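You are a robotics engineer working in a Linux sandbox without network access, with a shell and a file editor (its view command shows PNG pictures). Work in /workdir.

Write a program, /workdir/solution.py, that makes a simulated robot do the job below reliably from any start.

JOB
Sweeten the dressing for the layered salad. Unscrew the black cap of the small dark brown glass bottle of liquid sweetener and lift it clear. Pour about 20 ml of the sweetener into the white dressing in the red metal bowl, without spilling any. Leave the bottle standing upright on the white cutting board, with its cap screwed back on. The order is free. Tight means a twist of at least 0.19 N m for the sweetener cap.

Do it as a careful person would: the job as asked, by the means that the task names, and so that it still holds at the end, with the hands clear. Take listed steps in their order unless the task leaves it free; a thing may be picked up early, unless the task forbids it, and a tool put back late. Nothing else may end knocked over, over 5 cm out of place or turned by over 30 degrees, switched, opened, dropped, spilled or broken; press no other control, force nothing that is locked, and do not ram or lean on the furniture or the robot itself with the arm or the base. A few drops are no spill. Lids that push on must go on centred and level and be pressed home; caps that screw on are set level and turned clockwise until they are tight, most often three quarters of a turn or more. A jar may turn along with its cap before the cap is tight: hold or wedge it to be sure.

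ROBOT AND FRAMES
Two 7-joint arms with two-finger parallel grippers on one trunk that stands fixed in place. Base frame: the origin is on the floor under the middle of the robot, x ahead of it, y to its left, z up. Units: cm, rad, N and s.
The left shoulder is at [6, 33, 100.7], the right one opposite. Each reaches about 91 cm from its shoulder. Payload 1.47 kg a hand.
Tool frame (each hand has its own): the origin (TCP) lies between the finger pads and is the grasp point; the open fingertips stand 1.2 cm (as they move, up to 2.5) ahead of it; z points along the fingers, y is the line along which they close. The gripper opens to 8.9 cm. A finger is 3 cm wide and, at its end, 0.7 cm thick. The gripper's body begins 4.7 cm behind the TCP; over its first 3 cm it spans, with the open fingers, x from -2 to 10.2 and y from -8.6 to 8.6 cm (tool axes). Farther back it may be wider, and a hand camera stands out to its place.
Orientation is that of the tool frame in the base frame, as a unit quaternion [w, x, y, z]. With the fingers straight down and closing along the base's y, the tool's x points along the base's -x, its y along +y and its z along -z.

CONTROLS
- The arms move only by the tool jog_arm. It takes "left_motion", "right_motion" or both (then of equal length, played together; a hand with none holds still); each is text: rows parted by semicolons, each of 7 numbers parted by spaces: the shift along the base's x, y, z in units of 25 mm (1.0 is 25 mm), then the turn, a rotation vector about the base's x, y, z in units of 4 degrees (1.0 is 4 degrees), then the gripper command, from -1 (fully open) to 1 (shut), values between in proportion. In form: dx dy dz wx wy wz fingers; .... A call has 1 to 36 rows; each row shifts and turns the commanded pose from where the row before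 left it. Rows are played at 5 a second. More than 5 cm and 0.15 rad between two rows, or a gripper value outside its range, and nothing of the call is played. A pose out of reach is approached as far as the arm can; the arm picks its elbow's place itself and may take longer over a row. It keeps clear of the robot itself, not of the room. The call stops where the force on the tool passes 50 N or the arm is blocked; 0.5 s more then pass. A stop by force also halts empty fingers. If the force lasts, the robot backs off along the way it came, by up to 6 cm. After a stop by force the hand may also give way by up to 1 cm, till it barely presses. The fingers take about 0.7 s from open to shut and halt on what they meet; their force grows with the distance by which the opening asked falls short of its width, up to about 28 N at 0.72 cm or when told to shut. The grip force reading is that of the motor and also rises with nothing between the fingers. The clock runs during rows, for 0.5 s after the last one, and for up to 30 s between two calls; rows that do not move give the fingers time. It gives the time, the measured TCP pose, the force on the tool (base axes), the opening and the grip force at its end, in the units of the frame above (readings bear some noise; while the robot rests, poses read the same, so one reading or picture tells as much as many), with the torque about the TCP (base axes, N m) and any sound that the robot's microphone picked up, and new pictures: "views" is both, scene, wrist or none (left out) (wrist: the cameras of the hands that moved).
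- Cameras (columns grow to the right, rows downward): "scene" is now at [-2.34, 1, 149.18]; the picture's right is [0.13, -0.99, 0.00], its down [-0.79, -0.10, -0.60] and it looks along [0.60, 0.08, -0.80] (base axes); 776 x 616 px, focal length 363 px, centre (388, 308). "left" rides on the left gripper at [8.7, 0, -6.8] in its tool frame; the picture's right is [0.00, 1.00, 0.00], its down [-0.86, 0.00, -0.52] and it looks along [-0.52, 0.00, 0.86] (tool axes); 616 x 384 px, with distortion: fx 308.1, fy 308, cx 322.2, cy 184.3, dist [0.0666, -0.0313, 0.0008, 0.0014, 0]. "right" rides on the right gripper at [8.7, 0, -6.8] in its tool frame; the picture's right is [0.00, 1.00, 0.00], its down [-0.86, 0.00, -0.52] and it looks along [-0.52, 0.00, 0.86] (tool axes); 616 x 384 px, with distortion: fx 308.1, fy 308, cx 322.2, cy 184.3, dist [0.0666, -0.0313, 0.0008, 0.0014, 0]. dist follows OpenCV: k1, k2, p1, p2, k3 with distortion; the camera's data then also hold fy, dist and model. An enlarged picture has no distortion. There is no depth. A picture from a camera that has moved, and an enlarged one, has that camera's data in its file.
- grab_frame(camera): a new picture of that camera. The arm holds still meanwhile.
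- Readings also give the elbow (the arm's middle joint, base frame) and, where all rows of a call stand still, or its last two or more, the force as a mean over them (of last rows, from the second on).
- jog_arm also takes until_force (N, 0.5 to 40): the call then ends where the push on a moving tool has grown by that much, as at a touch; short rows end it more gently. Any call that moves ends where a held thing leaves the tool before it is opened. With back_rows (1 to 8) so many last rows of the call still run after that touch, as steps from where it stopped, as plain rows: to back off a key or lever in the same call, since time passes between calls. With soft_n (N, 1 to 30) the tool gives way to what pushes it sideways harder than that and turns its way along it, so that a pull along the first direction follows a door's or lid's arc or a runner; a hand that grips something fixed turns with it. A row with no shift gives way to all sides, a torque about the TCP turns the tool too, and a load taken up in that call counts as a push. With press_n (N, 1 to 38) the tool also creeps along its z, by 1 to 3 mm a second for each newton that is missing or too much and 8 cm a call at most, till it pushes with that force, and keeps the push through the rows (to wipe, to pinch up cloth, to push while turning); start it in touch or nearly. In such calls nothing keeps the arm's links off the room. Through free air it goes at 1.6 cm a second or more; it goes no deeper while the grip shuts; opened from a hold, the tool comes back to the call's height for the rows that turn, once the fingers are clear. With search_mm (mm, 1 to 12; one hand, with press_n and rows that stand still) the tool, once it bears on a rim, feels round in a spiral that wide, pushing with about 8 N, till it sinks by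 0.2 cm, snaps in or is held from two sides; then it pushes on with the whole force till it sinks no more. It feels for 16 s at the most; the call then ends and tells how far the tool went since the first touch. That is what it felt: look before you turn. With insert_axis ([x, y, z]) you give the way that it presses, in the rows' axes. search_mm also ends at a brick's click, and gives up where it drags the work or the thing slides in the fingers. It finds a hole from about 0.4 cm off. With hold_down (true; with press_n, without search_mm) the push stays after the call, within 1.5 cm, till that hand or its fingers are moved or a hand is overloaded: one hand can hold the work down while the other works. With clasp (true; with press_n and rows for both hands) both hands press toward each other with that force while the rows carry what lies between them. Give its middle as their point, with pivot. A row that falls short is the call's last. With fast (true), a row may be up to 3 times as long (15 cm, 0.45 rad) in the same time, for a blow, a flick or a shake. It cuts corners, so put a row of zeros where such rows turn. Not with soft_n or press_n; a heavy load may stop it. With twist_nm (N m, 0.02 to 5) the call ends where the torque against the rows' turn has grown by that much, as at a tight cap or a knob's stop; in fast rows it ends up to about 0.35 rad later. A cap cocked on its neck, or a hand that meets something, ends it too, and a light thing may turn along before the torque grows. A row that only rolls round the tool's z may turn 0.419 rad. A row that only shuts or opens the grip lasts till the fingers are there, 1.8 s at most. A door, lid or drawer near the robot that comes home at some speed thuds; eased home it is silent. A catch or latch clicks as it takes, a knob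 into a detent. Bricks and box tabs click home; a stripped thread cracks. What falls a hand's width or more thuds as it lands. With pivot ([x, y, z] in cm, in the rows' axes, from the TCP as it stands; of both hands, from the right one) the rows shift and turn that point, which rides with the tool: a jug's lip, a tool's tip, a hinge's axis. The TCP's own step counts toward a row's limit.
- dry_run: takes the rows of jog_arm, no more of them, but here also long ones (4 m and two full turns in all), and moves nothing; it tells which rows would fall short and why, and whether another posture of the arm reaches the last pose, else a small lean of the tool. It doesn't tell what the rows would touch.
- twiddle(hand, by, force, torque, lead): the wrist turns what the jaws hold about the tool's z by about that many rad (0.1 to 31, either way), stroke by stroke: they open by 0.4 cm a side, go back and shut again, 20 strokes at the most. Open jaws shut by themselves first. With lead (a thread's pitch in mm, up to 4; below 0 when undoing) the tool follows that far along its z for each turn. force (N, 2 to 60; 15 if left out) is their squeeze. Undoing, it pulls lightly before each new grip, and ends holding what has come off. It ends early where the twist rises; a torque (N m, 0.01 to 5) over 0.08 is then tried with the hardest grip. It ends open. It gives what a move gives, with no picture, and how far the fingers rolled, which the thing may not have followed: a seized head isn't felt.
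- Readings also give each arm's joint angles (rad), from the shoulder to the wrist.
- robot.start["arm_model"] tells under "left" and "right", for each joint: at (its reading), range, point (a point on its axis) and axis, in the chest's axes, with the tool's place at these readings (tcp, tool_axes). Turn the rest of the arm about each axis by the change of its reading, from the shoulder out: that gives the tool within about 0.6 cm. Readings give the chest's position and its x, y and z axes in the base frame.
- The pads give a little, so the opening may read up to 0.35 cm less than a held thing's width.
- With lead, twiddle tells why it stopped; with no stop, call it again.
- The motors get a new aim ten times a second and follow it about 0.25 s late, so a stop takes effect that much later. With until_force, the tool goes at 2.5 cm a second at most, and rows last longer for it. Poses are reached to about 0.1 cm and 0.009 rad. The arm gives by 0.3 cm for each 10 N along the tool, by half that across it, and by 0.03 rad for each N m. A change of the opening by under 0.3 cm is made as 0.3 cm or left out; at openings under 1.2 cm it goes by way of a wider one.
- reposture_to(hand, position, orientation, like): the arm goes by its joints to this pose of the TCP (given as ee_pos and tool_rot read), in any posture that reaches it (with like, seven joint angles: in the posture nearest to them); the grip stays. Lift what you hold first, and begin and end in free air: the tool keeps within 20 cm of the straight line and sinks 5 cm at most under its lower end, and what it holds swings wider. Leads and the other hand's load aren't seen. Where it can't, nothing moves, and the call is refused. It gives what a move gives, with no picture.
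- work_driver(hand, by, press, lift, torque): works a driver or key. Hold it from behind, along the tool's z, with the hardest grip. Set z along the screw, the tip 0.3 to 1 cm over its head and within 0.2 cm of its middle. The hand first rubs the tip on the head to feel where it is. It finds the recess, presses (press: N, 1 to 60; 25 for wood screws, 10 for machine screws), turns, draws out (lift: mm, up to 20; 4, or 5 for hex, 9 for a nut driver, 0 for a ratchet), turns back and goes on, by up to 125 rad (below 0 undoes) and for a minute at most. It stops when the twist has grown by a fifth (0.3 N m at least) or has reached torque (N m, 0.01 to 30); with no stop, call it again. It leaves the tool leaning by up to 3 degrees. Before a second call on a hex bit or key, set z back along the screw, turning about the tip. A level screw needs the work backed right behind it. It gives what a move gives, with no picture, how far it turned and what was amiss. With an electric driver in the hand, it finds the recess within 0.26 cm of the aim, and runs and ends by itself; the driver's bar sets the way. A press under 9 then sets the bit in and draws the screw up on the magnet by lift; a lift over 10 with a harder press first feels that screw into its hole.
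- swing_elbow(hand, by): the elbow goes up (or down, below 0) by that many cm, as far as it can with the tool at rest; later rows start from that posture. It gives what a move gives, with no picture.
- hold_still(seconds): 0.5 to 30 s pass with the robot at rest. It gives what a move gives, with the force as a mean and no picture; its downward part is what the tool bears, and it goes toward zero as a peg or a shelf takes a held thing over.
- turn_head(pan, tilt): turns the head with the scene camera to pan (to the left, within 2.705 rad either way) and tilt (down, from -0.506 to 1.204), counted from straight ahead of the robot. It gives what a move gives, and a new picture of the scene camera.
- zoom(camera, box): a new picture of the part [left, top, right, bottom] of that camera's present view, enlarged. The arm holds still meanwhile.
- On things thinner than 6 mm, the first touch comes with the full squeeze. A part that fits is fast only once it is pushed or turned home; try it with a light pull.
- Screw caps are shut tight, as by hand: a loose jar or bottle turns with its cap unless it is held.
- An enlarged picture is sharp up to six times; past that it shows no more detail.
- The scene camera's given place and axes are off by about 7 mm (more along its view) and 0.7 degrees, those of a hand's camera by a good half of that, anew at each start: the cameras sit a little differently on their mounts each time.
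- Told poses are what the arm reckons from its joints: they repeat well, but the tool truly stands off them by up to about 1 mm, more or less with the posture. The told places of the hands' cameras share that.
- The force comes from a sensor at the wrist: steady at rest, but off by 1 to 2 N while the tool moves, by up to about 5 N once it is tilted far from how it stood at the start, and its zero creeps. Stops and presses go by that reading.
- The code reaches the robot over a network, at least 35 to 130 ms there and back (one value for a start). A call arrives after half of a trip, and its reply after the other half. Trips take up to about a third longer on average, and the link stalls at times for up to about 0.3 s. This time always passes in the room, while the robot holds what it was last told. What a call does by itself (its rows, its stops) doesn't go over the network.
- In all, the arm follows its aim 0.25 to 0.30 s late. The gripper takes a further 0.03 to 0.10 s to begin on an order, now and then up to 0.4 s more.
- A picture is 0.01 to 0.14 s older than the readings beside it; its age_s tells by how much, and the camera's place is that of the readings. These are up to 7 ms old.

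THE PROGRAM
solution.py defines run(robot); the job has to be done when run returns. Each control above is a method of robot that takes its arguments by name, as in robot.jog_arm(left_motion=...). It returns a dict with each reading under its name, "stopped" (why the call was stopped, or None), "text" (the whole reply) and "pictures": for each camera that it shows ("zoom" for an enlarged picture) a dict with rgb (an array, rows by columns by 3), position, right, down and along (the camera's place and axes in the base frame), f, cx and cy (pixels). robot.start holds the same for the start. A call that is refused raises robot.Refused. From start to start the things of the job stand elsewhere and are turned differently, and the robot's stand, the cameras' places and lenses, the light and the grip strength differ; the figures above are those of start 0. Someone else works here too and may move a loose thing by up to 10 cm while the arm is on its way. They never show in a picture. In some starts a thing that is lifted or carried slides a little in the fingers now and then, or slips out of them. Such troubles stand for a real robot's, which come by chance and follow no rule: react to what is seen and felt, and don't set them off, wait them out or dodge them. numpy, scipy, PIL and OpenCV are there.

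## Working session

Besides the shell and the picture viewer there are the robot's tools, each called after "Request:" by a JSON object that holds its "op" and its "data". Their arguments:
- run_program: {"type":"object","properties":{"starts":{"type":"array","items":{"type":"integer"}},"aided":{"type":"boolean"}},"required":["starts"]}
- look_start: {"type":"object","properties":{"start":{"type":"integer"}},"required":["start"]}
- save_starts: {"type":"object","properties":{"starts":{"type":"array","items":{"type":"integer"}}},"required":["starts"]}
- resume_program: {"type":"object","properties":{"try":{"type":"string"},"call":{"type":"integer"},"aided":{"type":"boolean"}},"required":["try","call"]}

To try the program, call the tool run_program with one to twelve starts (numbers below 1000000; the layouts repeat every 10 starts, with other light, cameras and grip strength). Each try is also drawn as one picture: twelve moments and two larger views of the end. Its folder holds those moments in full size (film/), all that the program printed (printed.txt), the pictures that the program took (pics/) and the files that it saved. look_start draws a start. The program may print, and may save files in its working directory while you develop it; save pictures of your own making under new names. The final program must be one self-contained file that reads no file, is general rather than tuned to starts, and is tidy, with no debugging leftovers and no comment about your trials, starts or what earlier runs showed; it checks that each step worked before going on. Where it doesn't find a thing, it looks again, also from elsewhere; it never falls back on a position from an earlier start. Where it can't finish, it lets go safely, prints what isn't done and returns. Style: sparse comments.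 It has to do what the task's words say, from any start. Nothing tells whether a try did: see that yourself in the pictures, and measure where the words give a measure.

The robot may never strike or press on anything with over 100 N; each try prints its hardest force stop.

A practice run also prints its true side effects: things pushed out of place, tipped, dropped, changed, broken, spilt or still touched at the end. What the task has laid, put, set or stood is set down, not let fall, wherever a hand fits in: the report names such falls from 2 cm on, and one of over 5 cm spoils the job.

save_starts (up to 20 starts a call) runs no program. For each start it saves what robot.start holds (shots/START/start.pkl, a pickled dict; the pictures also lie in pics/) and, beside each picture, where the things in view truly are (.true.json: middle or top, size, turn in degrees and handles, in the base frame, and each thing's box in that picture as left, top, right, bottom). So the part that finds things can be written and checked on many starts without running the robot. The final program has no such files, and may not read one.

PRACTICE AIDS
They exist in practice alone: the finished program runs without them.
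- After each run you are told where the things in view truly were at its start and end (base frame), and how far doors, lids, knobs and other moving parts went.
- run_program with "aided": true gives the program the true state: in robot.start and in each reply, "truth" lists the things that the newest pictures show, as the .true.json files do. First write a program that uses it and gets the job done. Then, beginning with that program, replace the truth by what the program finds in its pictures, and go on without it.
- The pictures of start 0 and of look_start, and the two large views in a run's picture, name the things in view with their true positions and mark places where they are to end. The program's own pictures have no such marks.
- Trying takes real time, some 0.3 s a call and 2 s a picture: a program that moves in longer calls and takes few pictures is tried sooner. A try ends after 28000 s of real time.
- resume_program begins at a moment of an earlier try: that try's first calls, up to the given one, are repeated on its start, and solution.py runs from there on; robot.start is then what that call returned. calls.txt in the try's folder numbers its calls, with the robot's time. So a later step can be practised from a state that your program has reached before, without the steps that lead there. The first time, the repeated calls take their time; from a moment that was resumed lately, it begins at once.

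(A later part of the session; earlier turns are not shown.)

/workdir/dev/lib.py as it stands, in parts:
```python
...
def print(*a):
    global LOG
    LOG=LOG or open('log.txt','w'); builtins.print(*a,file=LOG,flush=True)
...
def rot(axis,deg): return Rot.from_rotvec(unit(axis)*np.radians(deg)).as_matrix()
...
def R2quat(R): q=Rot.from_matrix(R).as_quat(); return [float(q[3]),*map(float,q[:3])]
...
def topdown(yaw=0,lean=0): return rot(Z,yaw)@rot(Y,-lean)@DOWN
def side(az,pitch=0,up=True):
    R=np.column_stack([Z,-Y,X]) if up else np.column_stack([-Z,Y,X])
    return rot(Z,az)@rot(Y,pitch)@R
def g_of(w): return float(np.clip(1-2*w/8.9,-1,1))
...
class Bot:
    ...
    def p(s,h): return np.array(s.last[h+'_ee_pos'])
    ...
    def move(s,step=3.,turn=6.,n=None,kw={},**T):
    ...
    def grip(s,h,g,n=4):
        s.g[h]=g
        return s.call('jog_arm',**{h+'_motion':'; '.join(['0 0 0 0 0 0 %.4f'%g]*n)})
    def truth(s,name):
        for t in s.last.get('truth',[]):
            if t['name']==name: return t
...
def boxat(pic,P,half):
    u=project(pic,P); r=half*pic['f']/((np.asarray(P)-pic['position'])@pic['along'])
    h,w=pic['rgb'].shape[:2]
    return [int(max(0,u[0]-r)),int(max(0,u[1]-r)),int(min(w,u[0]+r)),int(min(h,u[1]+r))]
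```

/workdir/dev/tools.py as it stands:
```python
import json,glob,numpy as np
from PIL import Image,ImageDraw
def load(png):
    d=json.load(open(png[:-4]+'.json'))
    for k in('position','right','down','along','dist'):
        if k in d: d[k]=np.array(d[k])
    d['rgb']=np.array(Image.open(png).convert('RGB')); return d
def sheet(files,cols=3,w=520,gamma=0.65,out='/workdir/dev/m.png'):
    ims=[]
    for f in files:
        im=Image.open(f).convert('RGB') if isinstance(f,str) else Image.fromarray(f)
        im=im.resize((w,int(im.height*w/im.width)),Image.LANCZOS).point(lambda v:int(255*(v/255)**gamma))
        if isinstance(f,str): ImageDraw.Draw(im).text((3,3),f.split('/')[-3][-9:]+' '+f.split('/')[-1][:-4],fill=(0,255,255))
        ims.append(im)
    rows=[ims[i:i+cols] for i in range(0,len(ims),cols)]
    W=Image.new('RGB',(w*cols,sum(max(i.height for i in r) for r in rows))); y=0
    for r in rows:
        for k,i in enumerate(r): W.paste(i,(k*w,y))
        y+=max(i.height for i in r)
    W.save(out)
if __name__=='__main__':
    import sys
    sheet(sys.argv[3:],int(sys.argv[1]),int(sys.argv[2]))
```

```bash
cd /workdir; python3 dev/tools.py 2 760 $PWD/runs/006_start0/pics/026_right.png $PWD/runs/006_start0/pics/027_left.png $PWD/runs/004_start3/pics/002_left.png $PWD/shots/4/pics/000_scene.png; cat runs/006_start0/calls.txt | head -50
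```

```text
1 3.8 s jog_arm
2 8.4 s reposture_to
3 10.1 s jog_arm
4 13.3 s jog_arm
5 15.2 s jog_arm
6 16.6 s jog_arm
7 20.6 s jog_arm
8 22.8 s jog_arm
9 27.6 s jog_arm
10 29.4 s jog_arm
11 29.5 s grab_frame
12 29.6 s grab_frame
13 29.6 s grab_frame
14 48.1 s twiddle
15 49.3 s jog_arm
16 49.4 s grab_frame
17 50.6 s jog_arm
18 50.7 s grab_frame
19 51.9 s jog_arm
20 52.0 s grab_frame
21 52.0 s grab_frame
22 52.1 s zoom
23 53.8 s jog_arm
24 56.5 s jog_arm
25 59.6 s jog_arm
26 62.4 s jog_arm
27 63.9 s jog_arm
28 64.0 s grab_frame
29 65.2 s jog_arm
30 66.6 s jog_arm
31 66.7 s grab_frame
32 68.0 s jog_arm
33 69.4 s jog_arm
34 69.5 s grab_frame
35 71.0 s jog_arm
36 72.5 s jog_arm
37 72.5 s grab_frame
38 73.8 s jog_arm
39 75.0 s jog_arm
40 75.1 s grab_frame
41 76.3 s jog_arm
42 77.6 s jog_arm
43 77.6 s grab_frame
44 79.1 s jog_arm
45 80.5 s jog_arm
46 80.6 s grab_frame
47 82.0 s jog_arm
48 83.5 s jog_arm
49 83.6 s grab_frame
50 87.0 s jog_arm
```

View /workdir/dev/m.png

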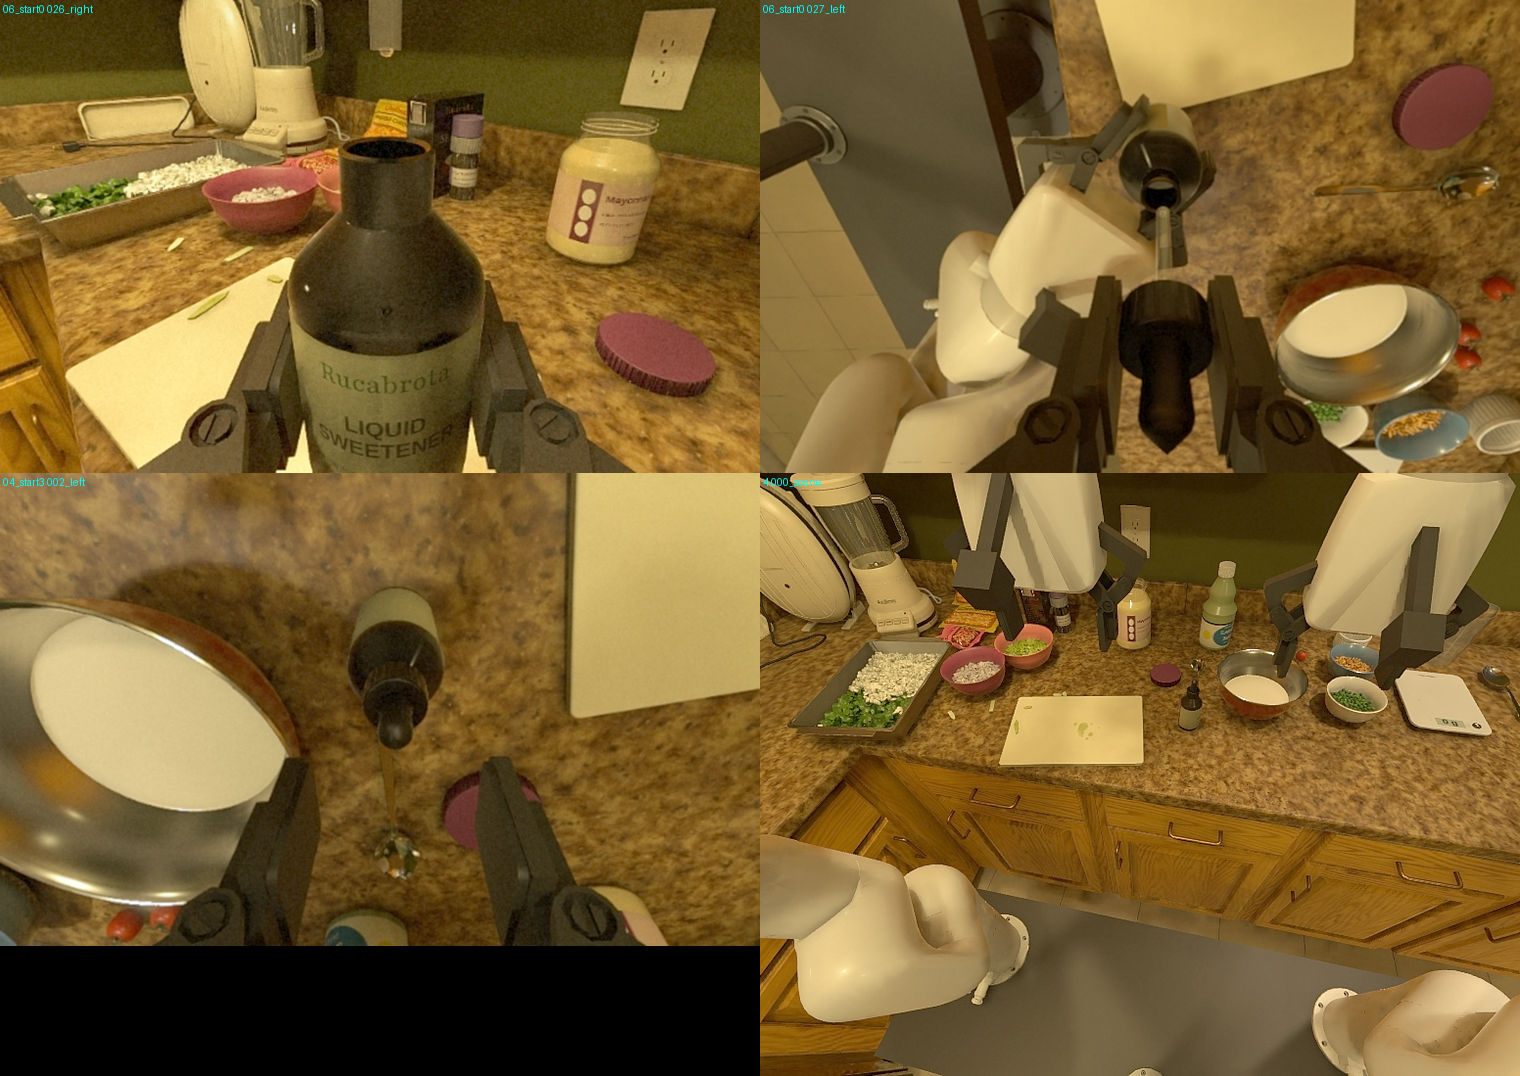

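```bash
cd /workdir; python3 - <<'E'
import pickle,sys,numpy as np
sys.path.insert(0,'dev')
from tools import *
o=pickle.load(open('runs/011_start10/obs.pkl','rb'))
ims=[]
for x in o[4:10]:
    ims+= [x['z0']]
for x in o[4:10]:
    ims+= [x['r']['rgb']]
sheet(ims,3,520)
print([x['th'] for x in o[4:10]])
E
```

```text
[78, 79, 80, 81, 82, 83]
```

View /workdir/dev/m.png

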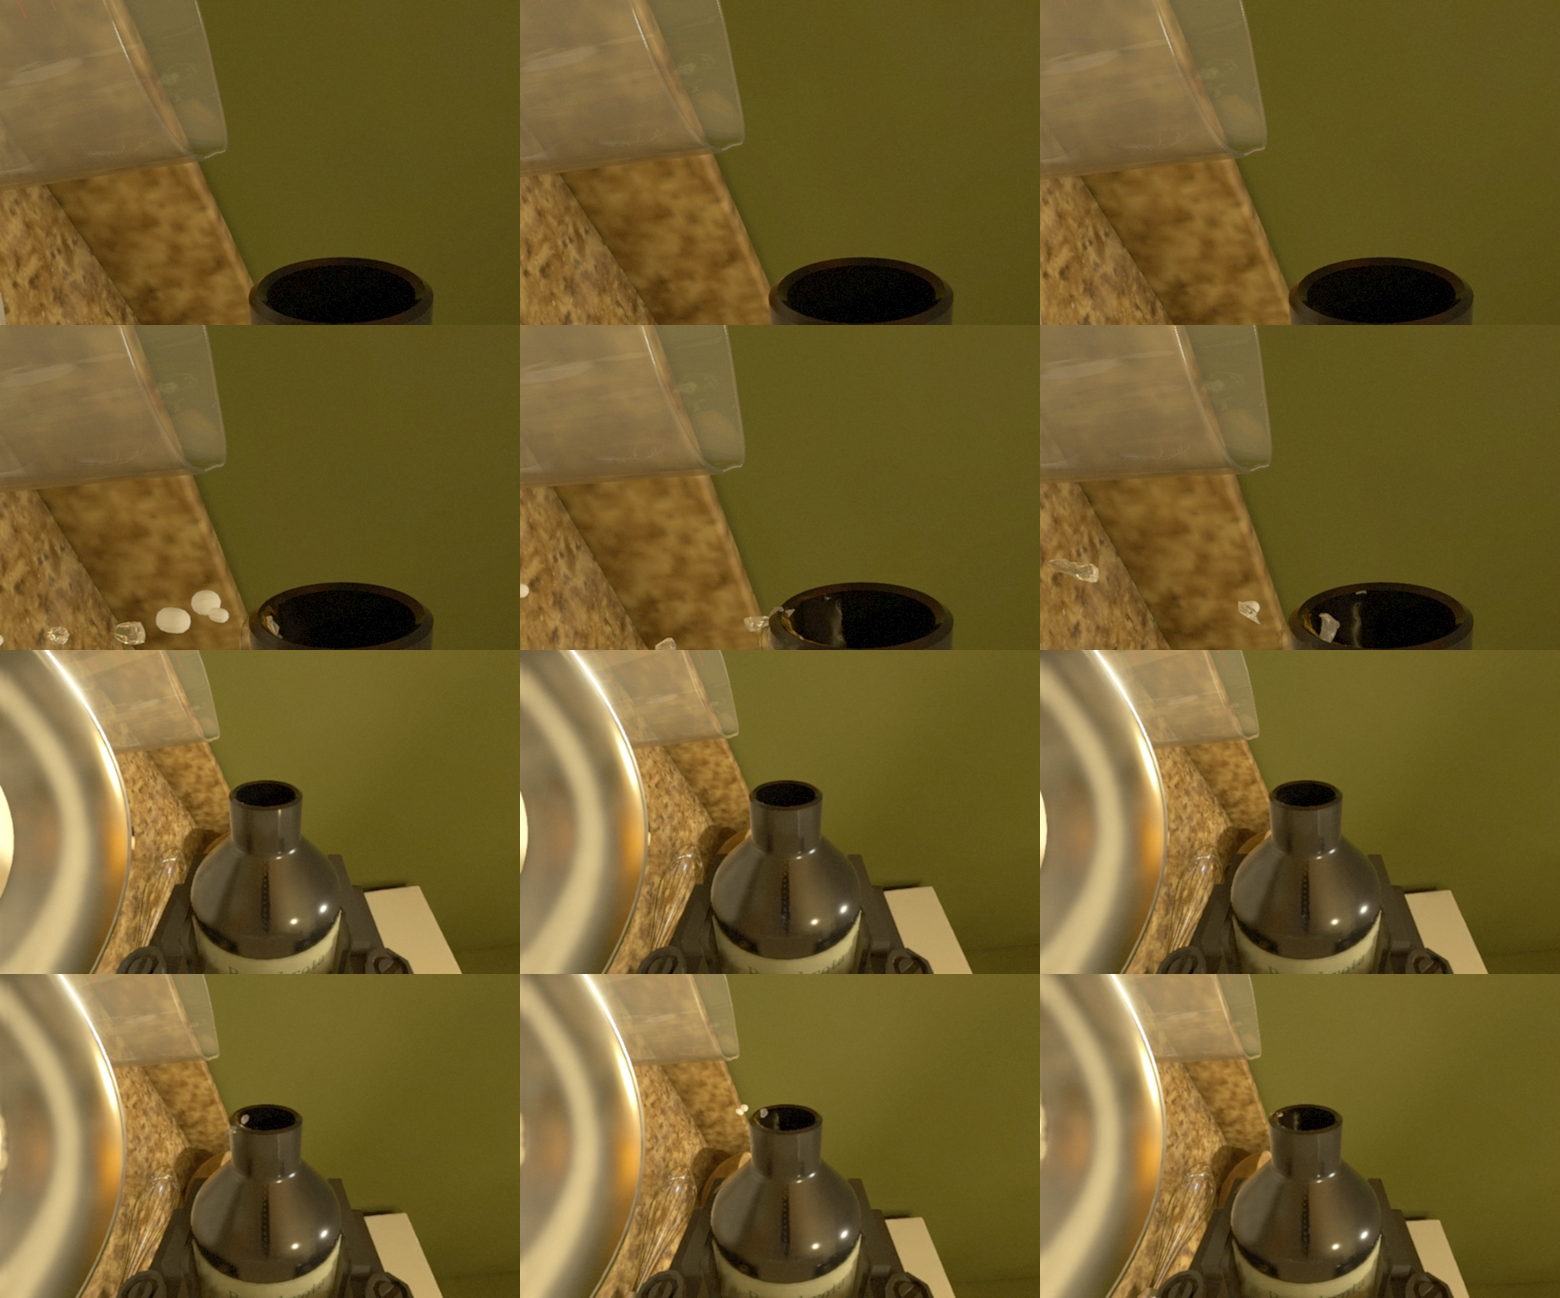

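```bash
cd /workdir; cat dev/e3.py | head -60; ls runs/005_start0 runs/005_start0/film; cat runs/005_start0/log.txt 2>/dev/null | cut -c1-330 | head -30; python3 - <<'E'
import pickle
s=pickle.load(open('shots/0/start.pkl','rb'))
print(s.keys()); print(s['arm_model']['right'])
E
```

```text
def head(r): return r['text'].split('time_s')[0][:400].replace('\n',' ')
def run(robot):
    b=Bot(robot)
    C=np.array(b.truth('steel bowl')['centre'])
    pl,Rl=b.p('left'),b.R('left'); pr,Rr=b.p('right'),b.R('right')
    m=Rr.T@(np.array([41.8,8.0,114.1])-pr)
    for dz in(3,6,9):
        b.move(left=(pl+dz*Z,None),step=1); b.show('lift')
        b.call('grab_frame',camera='right')
    b.call('grab_frame',camera='left')
    b.call('zoom',camera='right',box=[220,0,420,130])
    az=22; d=rot(Z,az+60)@X; ax=np.cross(Z,d)
    R0=side(az,-5)
    def pose(th,z):
        R=rot(ax,th)@R0; M=np.array([C[0],C[1],z])-1.5*d
        return M-R@m,R
    b.move(right=(pr+[3,-8,4],None))
    b.move(right=pose(0,117),kw=dict(views='both')); b.show('over')
    b.move(right=pose(45,112),turn=4,kw=dict(views='both')); b.show('45')
    for th in range(55,101,3):
        r=b.move(right=pose(th,np.interp(th,[45,90],[112,108])),turn=1,kw=dict(views='wrist')); b.show('%d'%th,['right']); print(head(r))
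        if th%2==0: 
            pic=robot.start['pictures'].get('scene') or b.call('grab_frame',camera='scene')['pictures']['scene']
    b.move(right=pose(45,112),turn=4,kw=dict(views='both')); b.show('45')
runs/005_start0:
calls.txt
film
film.png
log.txt
pics
printed.txt
solution.py

runs/005_start0/film:
00_0s.png
01_8s.png
02_15s.png
03_15s.png
04_21s.png
05_23s.png
06_28s.png
07_30s.png
08_48s.png
09_48s.png
10_48s.png
11_48s.png
 [-0.005, -0.951, 0.091, 2.998, -0.908, -0.625, 0.845]
grip t=15 | l [53.03, -1.98, 102.34] w2.73 f28 F[0.3, -0.4, 0.5] | r [37.99, -14.01, 116.06] w8.87 f0 F[-0.2, -0.5, -1.7] | bottle [53.0, -2.0, 96.5] y0.0 t0 | cap [53.0, -2.0, 99.1] y0.0 t0
work t=21 | l [41.98, 8.07, 114.99] w2.73 f28 F[0.3, 0.1, -1.5] | r [38.0, -14.01, 116.06] w8.87 f0 F[0.0, -0.2, -1.6] | bottle [41.9, 8.1, 109.1] y-42.0 t0 | cap [41.9, 8.1, 111.7] y-42.0 t0
[-0.644, 0.86, 2.073, 1.55, -0.799, 1.963, -2.618]
pre t=23 | l [42.01, 7.92, 115.04] w2.73 f28 F[0.7, 0.1, -1.6] | r [34.72, -0.24, 106.92] w8.87 f0 F[0.2, -0.1, -1.3] | bottle [41.9, 8.0, 109.1] y-42.0 t0 | cap [41.9, 7.9, 111.7] y-42.0 t0
[-0.023, 0.066, 0.909, 2.937, 0.047, -1.496, -0.063]
in t=28 | l [42.0, 7.95, 115.05] w2.73 f28 F[0.1, 0.2, -1.7] | r [41.62, 7.72, 108.0] w8.87 f0 F[-0.3, 0.3, -1.8] | bottle [41.9, 8.0, 109.1] y-42.0 t0 | cap [41.9, 8.0, 111.8] y-42.0 t0
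grip t=29 | l [41.96, 7.96, 115.04] w2.73 f28 F[-1.9, 1.0, -1.3] | r [41.6, 7.73, 107.99] w4.87 f27 F[1.8, -0.5, -1.3] | bottle [41.9, 8.0, 109.1] y-42.0 t1 | cap [41.9, 8.0, 111.8] y-42.0 t1
STOP twiddle it has come off its thread and is still held

tw t=48 | l [41.87, 7.85, 115.89] w2.73 f28 F[0.2, 0.1, 0.0] | r [41.53, 7.76, 107.95] w4.84 f28 F[0.1, 0.2, -1.4] | bottle [41.8, 8.0, 109.1] y-42.0 t0 | cap [41.8, 8.0, 112.5] y-90.0 t0
[-1.466, 0.161, 2.196, 1.581, -0.136, 1.658, 2.269] [-0.01, 0.01, 0.0]
dict_keys(['stopped', 'text', 'time_s', 'left_ee_pos', 'left_tool_rot', 'left_force', 'left_torque', 'left_width', 'left_finger_force', 'left_joint angles', 'left_elbow', 'right_ee_pos', 'right_tool_rot', 'right_force', 'right_torque', 'right_width', 'right_finger_force', 'right_joint angles', 'right_elbow', 'chest position', 'chest axes', 'head pan, tilt', 'pictures', 'arm_model'])
{'at': [0.70215, -0.27541, 0.01414, 1.37043, 0.00559, 2.04727, -2.42269], 'range': [[-3.05433, 3.05433], [-2.02458, 2.05949], [-3.05433, 3.05433], [-0.05236, 3.15905], [-3.05433, 3.05433], [-1.65806, 3.10669], [-3.05433, 3.05433]], 'point': [[6.0, -33.0, 0.0], [6.0, -33.0, 0.0], [-0.08, -38.15, 28.2], [3.72, -34.83, 29.62], [23.96, -17.12, 52.2], [23.96, -17.12, 52.2], [29.67, -12.11, 42.5]], 'axis': [[0.0, 0.0, 1.0], [-0.6459, 0.7634, 0.0], [-0.2077, -0.1757, 0.9623], [-0.6562, 0.7546, -0.0038], [0.6696, 0.5846, 0.4581], [-0.6581, 0.7529, 0.0011], [-0.0013, 0.0004, -1.0]], 'slides': [False, False, False, False, False, False, False], 'tcp': [29.65, -12.1, 27.52], 'tool_axes': [[-1.0, 0.0006, 0.0013], [0.0006, 1.0, 0.0004], [-0.0013, 0.0004, -1.0]]}
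```

```bash
cd /workdir; python3 dev/tools.py 2 760 $PWD/runs/005_start0/film/07_30s.png $PWD/runs/005_start0/film/11_48s.png $(ls $PWD/runs/005_start0/pics/*.png | tail -4); ls runs/005_start0/pics/*.png; cat dev/e2.py
```

```text
runs/005_start0/pics/000_left.png
runs/005_start0/pics/000_right.png
runs/005_start0/pics/000_scene.png
runs/005_start0/pics/011_right.png
runs/005_start0/pics/011_scene.png
runs/005_start0/pics/012_right.png
runs/005_start0/pics/012_scene.png
runs/005_start0/pics/014_left.png
runs/005_start0/pics/015_right.png
runs/005_start0/pics/016_scene.png
runs/005_start0/pics/019_left.png
runs/005_start0/pics/020_right.png
runs/005_start0/pics/021_scene.png
def head(r): return r['text'].split('time_s')[0][:400].replace('\n',' ')
def run(robot):
    b=Bot(robot)
    B=np.array(b.truth('sweetener bottle')['centre']); 
    W=np.array([42,8,0.]); RS=side(48,-5); a=RS[:,2]
    b.move(left=([B[0],B[1],109],topdown(0),g_of(5)))
    r=b.call('reposture_to',hand='right',position=[38,-14,116],orientation=R2quat(side(30,5)),like=[0.5,-0.1,0.2,2.9,0,-1.3,0]); print(head(r),r['right_joint angles'])
    B=np.array(b.truth('sweetener bottle')['centre']); 
    b.move(left=([B[0],B[1],109],topdown(0)))
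    b.move(left=([B[0],B[1],102.4],None),step=1,kw=dict(until_force=6))
    b.grip('left',1); b.show('grip')
    b.move(left=([B[0],B[1],106],None),step=1)
    b.move(left=(W+115*Z,topdown(138-180)),step=2); b.show('work'); print(b.last['left_joint angles'])
    G=W+108*Z
    b.move(right=(G-11*a,RS),kw=dict(views='both')); b.show('pre'); print(b.last['right_joint angles'])
    b.move(right=(G-0.5*a,RS),step=1,kw=dict(views='both',until_force=5)); b.show('in')
    b.grip('right',1); b.show('grip')
    for c in('left','right','scene'): b.call('grab_frame',camera=c)
    r=b.call('twiddle',hand='left',by=-10,force=28,lead=-3); print(head(r)); b.show('tw'); print(b.last['left_joint angles'],b.last['left_torque'])
    for c in('left','right','scene'): b.call('grab_frame',camera=c)
```

View /workdir/dev/m.png

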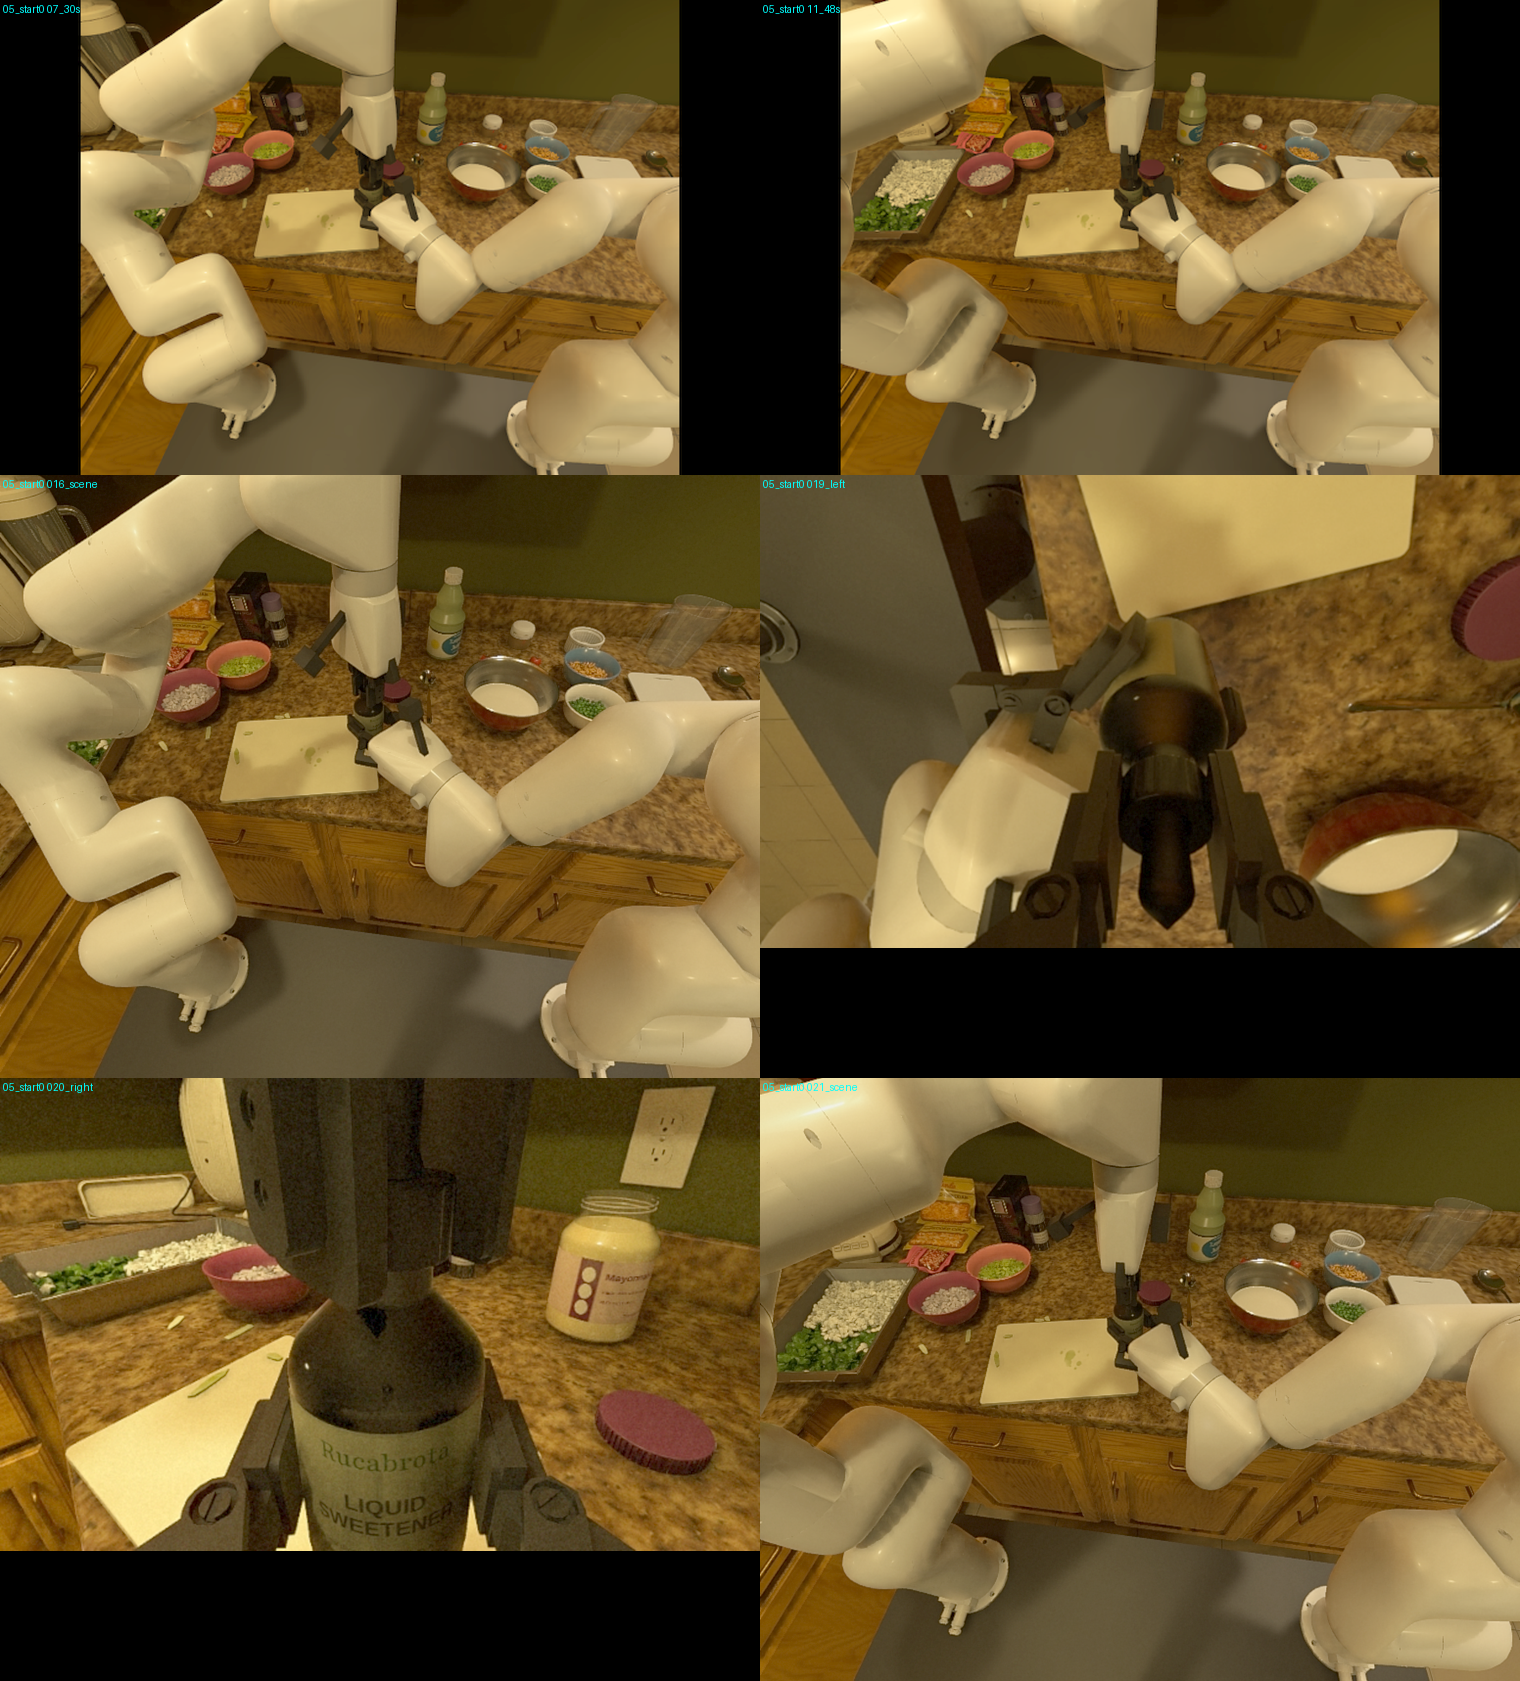

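```bash
cd /workdir; df -h . | tail -1; nproc; cat > dev/e8.py <<'E'
def head(r): return r['text'].split('time_s')[0][:300].replace('\n',' ')
def run(robot):
    b=Bot(robot); obs=[]
    try: go(b,robot,obs)
    except Exception as e:
        import traceback; print(traceback.format_exc()); builtins.print('EXC',repr(e)[:200])
    pickle.dump(obs,open('obs.pkl','wb'))
def go(b,robot,obs):
    seen={}
    call0=b.call
    def call(name,**k):
        r=call0(name,**k)
        for t in r.get('truth',[]): seen[t['name']]=t
        if 'sound' in r.get('text','').lower() or 'hear' in r.get('text','').lower(): print('SOUND',head(r))
        return r
    b.call=call
    for t in robot.start['truth']: seen[t['name']]=t
    def keep(tag,p):
        q=dict(p); q['png']=cv2.imencode('.png',q.pop('rgb'))[1]
        obs.append(dict(tag=tag,pic=q,truth=dict(seen),t=b.last['time_s'],**{h:(b.p(h),b.R(h),b.last[h+'_width']) for h in('left','right')})); return p
    def look(tag,c): return keep(tag,b.call('grab_frame',camera=c)['pictures'][c])
    def zoom(tag,c,box): return keep(tag,b.call('zoom',camera=c,box=box)['pictures']['zoom'])
    def C(n): return np.array(seen[n]['centre'])
    def rel(tag,hs='lr'):
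        s='%-8s t=%.0f'%(tag,b.last['time_s'])
        for h,n in(('left','sweetener cap'),('right','sweetener bottle')):
            if h[0] in hs:
                t=b.truth(n)
                s+=' | %s w%.2f f%.0f'%(h[0],b.last[h+'_width'],b.last[h+'_finger_force'])
                if t: s+=' %s y%.0f t%s'%((b.R(h).T@(np.array(t['centre'])-b.p(h))).round(1),t['yaw'],t['tilt'])
        print(s)
    b.move(left=([29,42,121],topdown(-20),g_of(5)),right=([29,-42,121],topdown(20)),step=4.5)
    sc=keep('park',b.call('turn_head',pan=0,tilt=0.8)['pictures']['scene'])
    zoom('parkz','scene',boxat(sc,C('sweetener bottle'),14))
    RL=topdown(-42,25); zl=RL[:,2]
    def cap(): return C('sweetener bottle')*[1,1,0]+[0,0,91.4+9.8]-1.3*zl
    b.move(left=(cap()-9*zl+3*Z,RL),step=4); look('hover','left'); rel('hover','l')
    b.move(left=(cap()-5*zl,RL),step=2); look('near','left')
    b.move(left=(cap()-5*zl,RL),step=2)
    b.move(left=(cap(),RL),step=1,kw=dict(until_force=6)); look('at','left')
    b.grip('left',1); rel('grip','l'); look('grip','left')
    b.move(left=(b.p('left')+3*Z,None),step=1); rel('lift','l')
    W=np.array([42,8,104.]); RS=side(48,-5); a=RS[:,2]
    b.move(left=(W+9.8*Z-1.3*zl,RL),step=2); look('work','left'); rel('work','l')
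    r=b.call('reposture_to',hand='right',position=[38,-14,116],orientation=R2quat(side(30,5)),like=[0.5,-0.1,0.2,2.9,0,-1.3,0]); print(r['right_joint angles'])
    G=W+4*Z
    b.move(right=(G-9*a,RS)); look('pre','right'); rel('pre')
    if b.last['left_width']<2: return
    G=C('sweetener bottle')-1.05*Z
    b.move(right=(G-0.3*a,RS),step=1,kw=dict(until_force=5)); look('in','right')
    b.grip('right',1); rel('rgrip'); look('rgrip','right')
    RV=topdown(-42)
    b.grip('left',g_of(4.5)); b.move(left=(G+7*Z,RV),turn=5); look('regrip','left'); look('regrip','right'); b.grip('left',1); rel('regrip')
    r=b.call('twiddle',hand='left',by=-10,force=28,lead=-3); print(head(r),b.last['left_joint angles']); rel('off')
    pl,Rl=b.p('left'),b.R('left'); pr,Rr=b.p('right'),b.R('right')
    b.move(left=(pl+9*Z,None),step=1.5); rel('lifted')
    b.move(left=(pl+9*Z,RV),turn=8); print(b.last['left_joint angles'])
    look('ref','left'); look('ref','right'); zoom('refz','right',[200,0,440,150]); rel('ref')
    look('bowl','scene')
    m=Rr.T@(G+1.05*Z-pr)
    def plan():
        c=C('steel bowl')
        for az in np.degrees(np.arctan2(c[1]+33,c[0]-6))+np.arange(0,60,3):
            d=rot(Z,az+90)@X; t=rot(Z,az)@X
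            if np.linalg.norm((c-7.6*d-24.7*t)[:2]-[6,-33])>31: break
        def pose(th,z):
            R=rot(-t,th)@side(az,-5); M=c*[1,1,0]+z*Z-6.5*d
            return M-R@m,R
        print('bowl',c,'az',az)
        return pose
    pose=plan()
    b.move(right=(pr+[2,-10,0],None),step=2); b.move(right=(pr+[3,-14,9],None),step=2); rel('away','r')
    b.move(right=pose(0,117),step=2.5); look('over','right'); look('over','scene'); rel('over','r'); print(b.last['right_joint angles'])
    pose=plan()
    b.move(right=pose(45,112),turn=5); look('t45','right'); look('t45','scene'); rel('t45','r')
    pose=plan()
    b.move(right=pose(68,109.7),turn=3); rel('t68','r')
    for th in range(74,88,2):
        b.move(right=pose(th,109.7),n=2); zoom('p%d'%th,'right',[150,40,400,196]); zoom('q%d'%th,'right',[150,40,400,196])
    b.call('hold_still',seconds=3); look('t86','right'); rel('t86','r'); print(b.last['right_joint angles'])
    b.move(right=pose(45,112),turn=5); b.move(right=pose(0,117),turn=5); rel('up','r')
    b.move(right=(pr+[3,-14,9],Rr),step=2.5); b.move(right=(pr+[2,-10,0],Rr),step=2); b.move(right=(pr,Rr),step=2); b.move(right=(pr,Rr))
    look('back','left'); look('back','right'); zoom('backz','right',[200,0,440,150]); rel('back')
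    e=C('sweetener bottle')-C('sweetener cap'); print('err',e)
    if b.last['left_width']<2 or b.last['right_width']<4: return
    top=C('sweetener bottle')+6.0*Z
    b.move(left=(top+1.8*Z,RV),step=.5,kw=dict(until_force=3)); rel('in')
    b.move(left=(top-1*Z,RV),step=.2,kw=dict(until_force=3)); rel('seat'); print('seat',b.p('left')-top)
    r=b.call('twiddle',hand='left',by=12,force=28,lead=3,torque=0.3); print(head(r),b.last['left_joint angles']); rel('tight')
    b.move(left=(top,RV),turn=8); look('tight','left'); look('tight','right')
    b.grip('left',1); b.grip('right',-1); rel('hand','l')
    b.move(right=(pr-11*Rr[:,2],None)); b.move(right=([38,-25,116],side(20,5)))
    look('board','scene'); look('board','left')
    D=C('cutting board')*[1,1,0]
    b.move(left=(D+107*Z,None),step=2); look('above','left'); look('above','scene'); rel('above','l')
    D=C('cutting board')*[1,1,0]
    b.move(left=(D+105.5*Z,None),step=2); b.move(left=(D+102*Z,None),step=.4,kw=dict(until_force=4)); rel('set','l'); print(b.p('left'))
    b.grip('left',g_of(5)); b.move(left=(D+112*Z,None),step=2); look('end','left'); b.move(left=([29,42,121],None)); look('end','scene')
E
cat dev/lib.py dev/e8.py > solution.py
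```

```text
/dev/vda        252G  1.7G   80G   3% /
2
```

Request:
{"op": "run_program", "data": {"starts": [0,8], "aided": true}}

```text
start 0: the program ran to its end; ended at 169 s after 97 calls; force stops 0; side effects: none; picture: runs/012_start0/film.png
truly, at the start (base frame, cm): sweetener bottle middle [53.0, -2.0, 96.5], turned 0.0 degrees; steel bowl middle [64.7, -19.8, 95.8], turned 10.0 degrees; cutting board middle [46.1, 23.4, 91.9], turned 12.0 degrees; sweetener cap middle [53.0, -2.0, 99.1], turned 0.0 degrees
truly, at the end (base frame, cm): sweetener bottle middle [46.0, 23.3, 97.5], turned -3.0 degrees; steel bowl middle [64.7, -19.8, 95.8], turned 10.0 degrees; cutting board middle [46.1, 23.4, 91.9], turned 12.0 degrees; sweetener cap middle [46.0, 23.3, 100.3], turned -172.0 degrees; lettuce scrap middle [43.5, 37.0, 92.5], turned 25.0 degrees; lettuce scrap middle [44.9, 54.6, 91.5], turned 50.0 degrees; lettuce scrap middle [50.2, 37.0, 92.5], turned 110.0 degrees; lettuce scrap middle [50.0, 46.5, 91.5], turned 20.0 degrees; measure drawer middle [53.0, -7.5, 75.4], slid to 0.0 (shut 0.0, open 38.0); onion bowl middle [56.9, 52.7, 94.7], turned 0.0 degrees; spoon middle [68.5, -2.5, 92.3], turned 4.0 degrees; lettuce scrap middle [57.0, 32.0, 91.5], turned 100.0 degrees; jar lid middle [69.5, 6.0, 92.2], turned 0.0 degrees; pea bowl middle [64.5, -39.0, 94.4], turned 0.0 degrees; lettuce scrap middle [57.7, 30.3, 91.5], turned 30.0 degrees
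truly, parts that move: measure drawer slides from 0 (shut) to 380 (open) mm: 0 at the start, 0 to 0 on the way, 0 at the end; timer dial turns from 0 (shut) to 355 (open) degrees: 0 at the start, 0 to 0 on the way, 0 at the end; cutlery drawer slides from 0 (shut) to 380 (open) mm: 0 at the start, 0 to 0 on the way, 0 at the end

start 8: the program ran to its end; ended at 171 s after 97 calls; force stops 0; side effects: none; picture: runs/012_start8/film.png
truly, at the start (base frame, cm): sweetener bottle middle [53.0, 3.0, 96.5], turned 0.0 degrees; steel bowl middle [45.6, -19.1, 95.8], turned -92.0 degrees; cutting board middle [46.1, 28.4, 91.9], turned 12.0 degrees; sweetener cap middle [53.0, 3.0, 99.1], turned 0.0 degrees
truly, at the end (base frame, cm): sweetener bottle middle [46.2, 28.5, 97.5], turned -4.0 degrees; steel bowl middle [45.6, -19.1, 95.8], turned -92.0 degrees; cutting board middle [46.1, 28.4, 91.9], turned 12.0 degrees; sweetener cap middle [46.2, 28.5, 100.3], turned -60.0 degrees; lettuce scrap middle [43.5, 42.0, 92.5], turned 25.0 degrees; lettuce scrap middle [50.2, 42.0, 92.5], turned 110.0 degrees; lettuce scrap middle [50.0, 51.5, 91.5], turned 20.0 degrees; lettuce scrap middle [44.9, 59.6, 91.5], turned 50.0 degrees; pea bowl middle [64.5, -34.0, 94.4], turned 0.0 degrees; measure drawer middle [53.0, -2.5, 75.4], slid to 0.0 (shut 0.0, open 38.0); lettuce scrap middle [57.0, 37.0, 91.5], turned 100.0 degrees; onion bowl middle [56.9, 57.7, 94.7], turned 0.0 degrees; lettuce scrap middle [57.7, 35.3, 91.5], turned 30.0 degrees; spoon middle [68.5, 2.5, 92.3], turned 4.0 degrees; jar lid middle [69.5, 11.0, 92.2], turned 0.0 degrees
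truly, parts that move: measure drawer slides from 0 (shut) to 380 (open) mm: 0 at the start, 0 to 0 on the way, 0 at the end; kitchen scale tare button slides from 0 (shut) to 2 (open) mm: -0 at the start, -0 to -0 on the way, -0 at the end; towel drawer slides from 0 (shut) to 380 (open) mm: 0 at the start, 0 to 0 on the way, 0 at the end; cutlery drawer slides from 0 (shut) to 380 (open) mm: 0 at the start, 0 to 0 on the way, 0 at the end
```

```bash
cd /workdir; cut -c1-260 runs/012_start0/log.txt; echo; cut -c1-260 runs/012_start8/log.txt
```

```text
hover    t=7 | l w4.99 f0 [ 2.1  0.1 15.1] y0 t0
grip     t=15 | l w2.76 f28 [0.9 0.  3.2] y0 t0
lift     t=17 | l w2.76 f28 [ 1.  -0.   3.2] y0 t0
work     t=19 | l w2.76 f28 [ 1.  -0.   3.2] y0 t0
[-0.002, -0.955, 0.091, 2.997, -0.911, -0.618, 0.848]
pre      t=26 | l w2.76 f28 [0.9 0.  3.2] y0 t0 | r w8.87 f0 [ 0.9 -0.1  9.2] y0 t0
rgrip    t=32 | l w2.76 f28 [ 1.  -0.   3.2] y0 t0 | r w4.77 f28 [ 1.3 -0.   0.3] y0 t0
regrip   t=38 | l w2.76 f28 [-0.1  0.   3.3] y0 t0 | r w4.77 f28 [ 1.3 -0.   0.3] y0 t0
STOP twiddle it has come off its thread and is still held
 [1.225, -0.105, -0.571, 1.588, -0.059, 1.648, 2.196]
off      t=55 | l w2.73 f28 [-0.1 -0.1  3.2] y-44 t0 | r w4.77 f27 [1.2 0.  0.4] y0 t0
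lifted   t=57 | l w2.73 f28 [-0.  -0.   3.1] y-44 t0 | r w4.77 f28 [1.2 0.  0.4] y0 t0
[1.157, 0.084, -0.609, 1.121, 0.049, 1.951, 2.978]
ref      t=59 | l w2.73 f28 [ 0.1 -0.   3.1] y6 t0 | r w4.77 f28 [1.2 0.  0.4] y0 t0
bowl [ 64.7 -19.8  95.8] az 12.67341546288793
away     t=64 | r w4.77 f28 [1.2 0.  0.3] y0 t0
over     t=68 | r w4.77 f27 [1.3 0.  0.3] y-36 t0
[-0.749, 0.22, 0.836, 2.342, -0.187, -0.988, -0.051]
bowl [ 64.7 -19.8  95.8] az 12.67341546288793
t45      t=70 | r w4.77 f28 [1.3 0.1 0.3] y-26 t45
bowl [ 64.7 -19.8  95.8] az 12.67341546288793
t68      t=73 | r w4.77 f28 [1.2 0.  0.3] y-10 t68
t86      t=86 | r w4.71 f27 [ 0.9  0.  -0.1] y6 t86
[-0.492, 0.304, 0.452, 2.342, -0.419, -1.049, -1.421]
up       t=91 | r w4.71 f27 [ 1.   0.  -0.1] y-39 t2
back     t=98 | l w2.73 f28 [-0.   0.   3.1] y6 t0 | r w4.71 f27 [ 1.  -0.  -0.2] y-3 t2
err [ -0.5  -0.3 -12.9]
in       t=102 | l w2.73 f28 [-0.  -0.1  3.1] y6 t0 | r w4.71 f27 [ 1.  -0.  -0.2] y-3 t2
STOP jog_arm stopped in row 7 (left hand): the force on the tool changed by as much as was asked; the commanded pose now lies on the row's line, as far along as the tool got
SHORT left [ 41.6   7.8 113.8] [ 41.6    7.76 115.78] 
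seat     t=104 | l w2.73 f28 [-0.  -0.   3.1] y6 t1 | r w4.71 f26 [ 1.   0.  -0.1] y-3 t2
seat [ 0.   -0.04  0.98]
 [0.607, -0.096, 0.007, 1.607, -0.003, 1.632, 0.456]
tight    t=146 | l w4.03 f0 [-0.1  0.2  3.9] y41 t2 | r w4.71 f26 [ 1.  -0.  -0.1] y-3 t2
SHORT left [ 41.6   7.8 114.8] [ 41.72   7.8  115.48] 
hand     t=154 | l w2.73 f28 [ 0.1 -0.1  4. ] y-172 t1
SHORT right [ 38. -25. 116.] [ 36.08 -11.78 111.11] 
above    t=161 | l w2.73 f28 [ 0.  -0.   3.9] y-172 t1
STOP jog_arm stopped in row 6 (left hand): the force on the tool changed by as much as was asked; the commanded pose now lies on the row's line, as far along as the tool got
SHORT left [ 46.1  23.4 102. ] [ 46.1   23.38 104.28] 
set      t=164 | l w2.73 f28 [ 0.1 -0.1  3.9] y-172 t1
[ 46.1   23.38 104.28]

hover    t=8 | l w5.00 f0 [ 2.2 -0.2 14.9] y0 t0
grip     t=16 | l w2.76 f28 [ 0.9 -0.   3.2] y0 t0
lift     t=17 | l w2.76 f28 [0.9 0.1 3.1] y0 t0
work     t=20 | l w2.76 f28 [1.  0.1 3.2] y0 t0
[0.005, -0.946, 0.086, 2.998, -0.904, -0.621, 0.833]
pre      t=27 | l w2.76 f28 [ 0.9 -0.   3.2] y0 t0 | r w8.88 f0 [1.1 0.  9.1] y0 t0
rgrip    t=34 | l w2.76 f28 [ 0.9 -0.   3.2] y-1 t0 | r w4.76 f28 [1.1 0.  0.4] y-1 t0
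regrip   t=40 | l w2.76 f28 [-0.   0.   3.3] y-1 t0 | r w4.76 f28 [1.1 0.  0.4] y-1 t0
STOP twiddle it has come off its thread and is still held
 [1.244, -0.117, -0.583, 1.599, -0.066, 1.635, 2.194]
off      t=58 | l w2.72 f28 [-0.1  0.1  3.3] y-49 t0 | r w4.76 f28 [1.1 0.  0.4] y-1 t0
lifted   t=60 | l w2.72 f28 [-0.   0.   3.3] y-49 t0 | r w4.76 f28 [1.1 0.  0.4] y-1 t0
[1.166, 0.086, -0.623, 1.117, 0.054, 1.955, 2.979]
ref      t=62 | l w2.72 f28 [-0.1  0.1  3.3] y1 t0 | r w4.76 f28 [1.1 0.  0.4] y-1 t0
bowl [ 45.6 -19.1  95.8] az 52.34158856850395
away     t=66 | r w4.76 f28 [1.1 0.1 0.4] y-1 t0
over     t=68 | r w4.76 f28 [1.  0.1 0.5] y3 t0
[-0.719, 0.105, 0.382, 2.368, -1.285, -1.415, 0.632]
bowl [ 45.6 -19.1  95.8] az 52.34158856850395
t45      t=71 | r w4.76 f28 [1.  0.1 0.4] y13 t45
bowl [ 45.6 -19.1  95.8] az 52.34158856850395
t68      t=74 | r w4.76 f28 [ 1.  -0.   0.4] y29 t68
t86      t=88 | r w4.76 f28 [ 1.  -0.   0.4] y48 t86
[-0.717, 0.295, 0.367, 2.29, -1.45, -1.381, -0.946]
up       t=93 | r w4.76 f27 [1.1 0.  0.5] y3 t0
back     t=100 | l w2.72 f28 [-0.2  0.   3.3] y1 t0 | r w4.76 f28 [1.1 0.  0.4] y-1 t0
err [ -0.2  -0.1 -12.4]
in       t=104 | l w2.72 f28 [-0.1  0.1  3.3] y1 t0 | r w4.76 f28 [ 1.1 -0.   0.4] y-1 t0
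STOP jog_arm stopped in row 6 (left hand): the force on the tool changed by as much as was asked; the commanded pose now lies on the row's line, as far along as the tool got
SHORT left [ 42.    8.  114.1] [ 42.02   8.04 116.13] 
seat     t=106 | l w2.72 f28 [-0.2  0.1  3.3] y1 t0 | r w4.76 f28 [1.  0.  0.4] y-1 t0
seat [0.02 0.04 1.03]
STOP twiddle the twist at the wrist rose to the torque asked for
 [0.75, -0.103, -0.124, 1.609, -0.024, 1.623, 0.215]
tight    t=144 | l w4.16 f0 [ 0.  -0.   4.1] y142 t0 | r w4.72 f28 [1.  0.  0.4] y-3 t0
SHORT left [ 42.    8.  115.1] [ 41.92   7.96 115.67] 
hand     t=153 | l w2.76 f28 [-0.   0.1  4.1] y-60 t0
SHORT right [ 38. -25. 116.] [ 36.06 -11.75 111.2 ] 
above    t=161 | l w2.76 f28 [0.  0.  4.1] y-60 t0
STOP jog_arm stopped in row 6 (left hand): the force on the tool changed by as much as was asked; the commanded pose now lies on the row's line, as far along as the tool got
SHORT left [ 46.1  28.4 102. ] [ 46.19  28.39 104.37] 
set      t=164 | l w2.76 f28 [0.1 0.1 4.1] y-60 t0
[ 46.19  28.39 104.37]
```

```bash
cd /workdir; sed -n 68,86p runs/012_start8/calls.txt; cat > dev/e9.py <<'E'
def head(r): return r['text'].split('time_s')[0][:300].replace('\n',' ')
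def run(robot):
    b=Bot(robot); b.g['left']=b.g['right']=1.
    b.call('grab_frame',camera='right')
    def st(tag):
        B,C=b.truth('sweetener bottle'),b.truth('sweetener cap')
        print(tag,'t%.0f'%b.last['time_s'],b.p('left'),'w',b.last['left_width'],'F',b.last['left_force'],'T',b.last['left_torque'],'cap-bot',(np.array(C['centre'])-B['centre']).round(2),C['yaw'],C['tilt'],B['yaw'],B['tilt'])
    st('start'); p=b.p('left'); R=b.R('left')
    for k in range(1,14):
        b.move(left=(p-0.15*k*Z,R),n=1); st('d%d'%k)
        if abs(b.last['left_force'][2])>9: break
    b.call('zoom',camera='right',box=[200,0,440,200])
    b.move(left=(b.p('left')+0.1*Z,R),n=1); st('up')
    for i in range(8):
        r=b.call('twiddle',hand='left',by=2,force=28,lead=3,torque=0.3); print(head(r)); st('tw')
        if r['stopped']: break
    print(r['text'])
    r=b.call('twiddle',hand='left',by=2,force=28,lead=3,torque=0.3); print(r['text']); st('tw')
E
cat dev/lib.py dev/e9.py > solution.py
```

```text
68 93.0 s jog_arm
69 95.3 s jog_arm
70 97.0 s jog_arm
71 98.9 s jog_arm
72 99.8 s jog_arm
73 99.9 s grab_frame
74 100.1 s grab_frame
75 100.3 s zoom
76 104.2 s jog_arm
77 106.1 s jog_arm
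78 144.2 s twiddle
79 149.1 s jog_arm
80 149.3 s grab_frame
81 149.4 s grab_frame
82 150.9 s jog_arm
83 152.8 s jog_arm
84 154.3 s jog_arm
85 157.3 s jog_arm
86 157.5 s grab_frame
```

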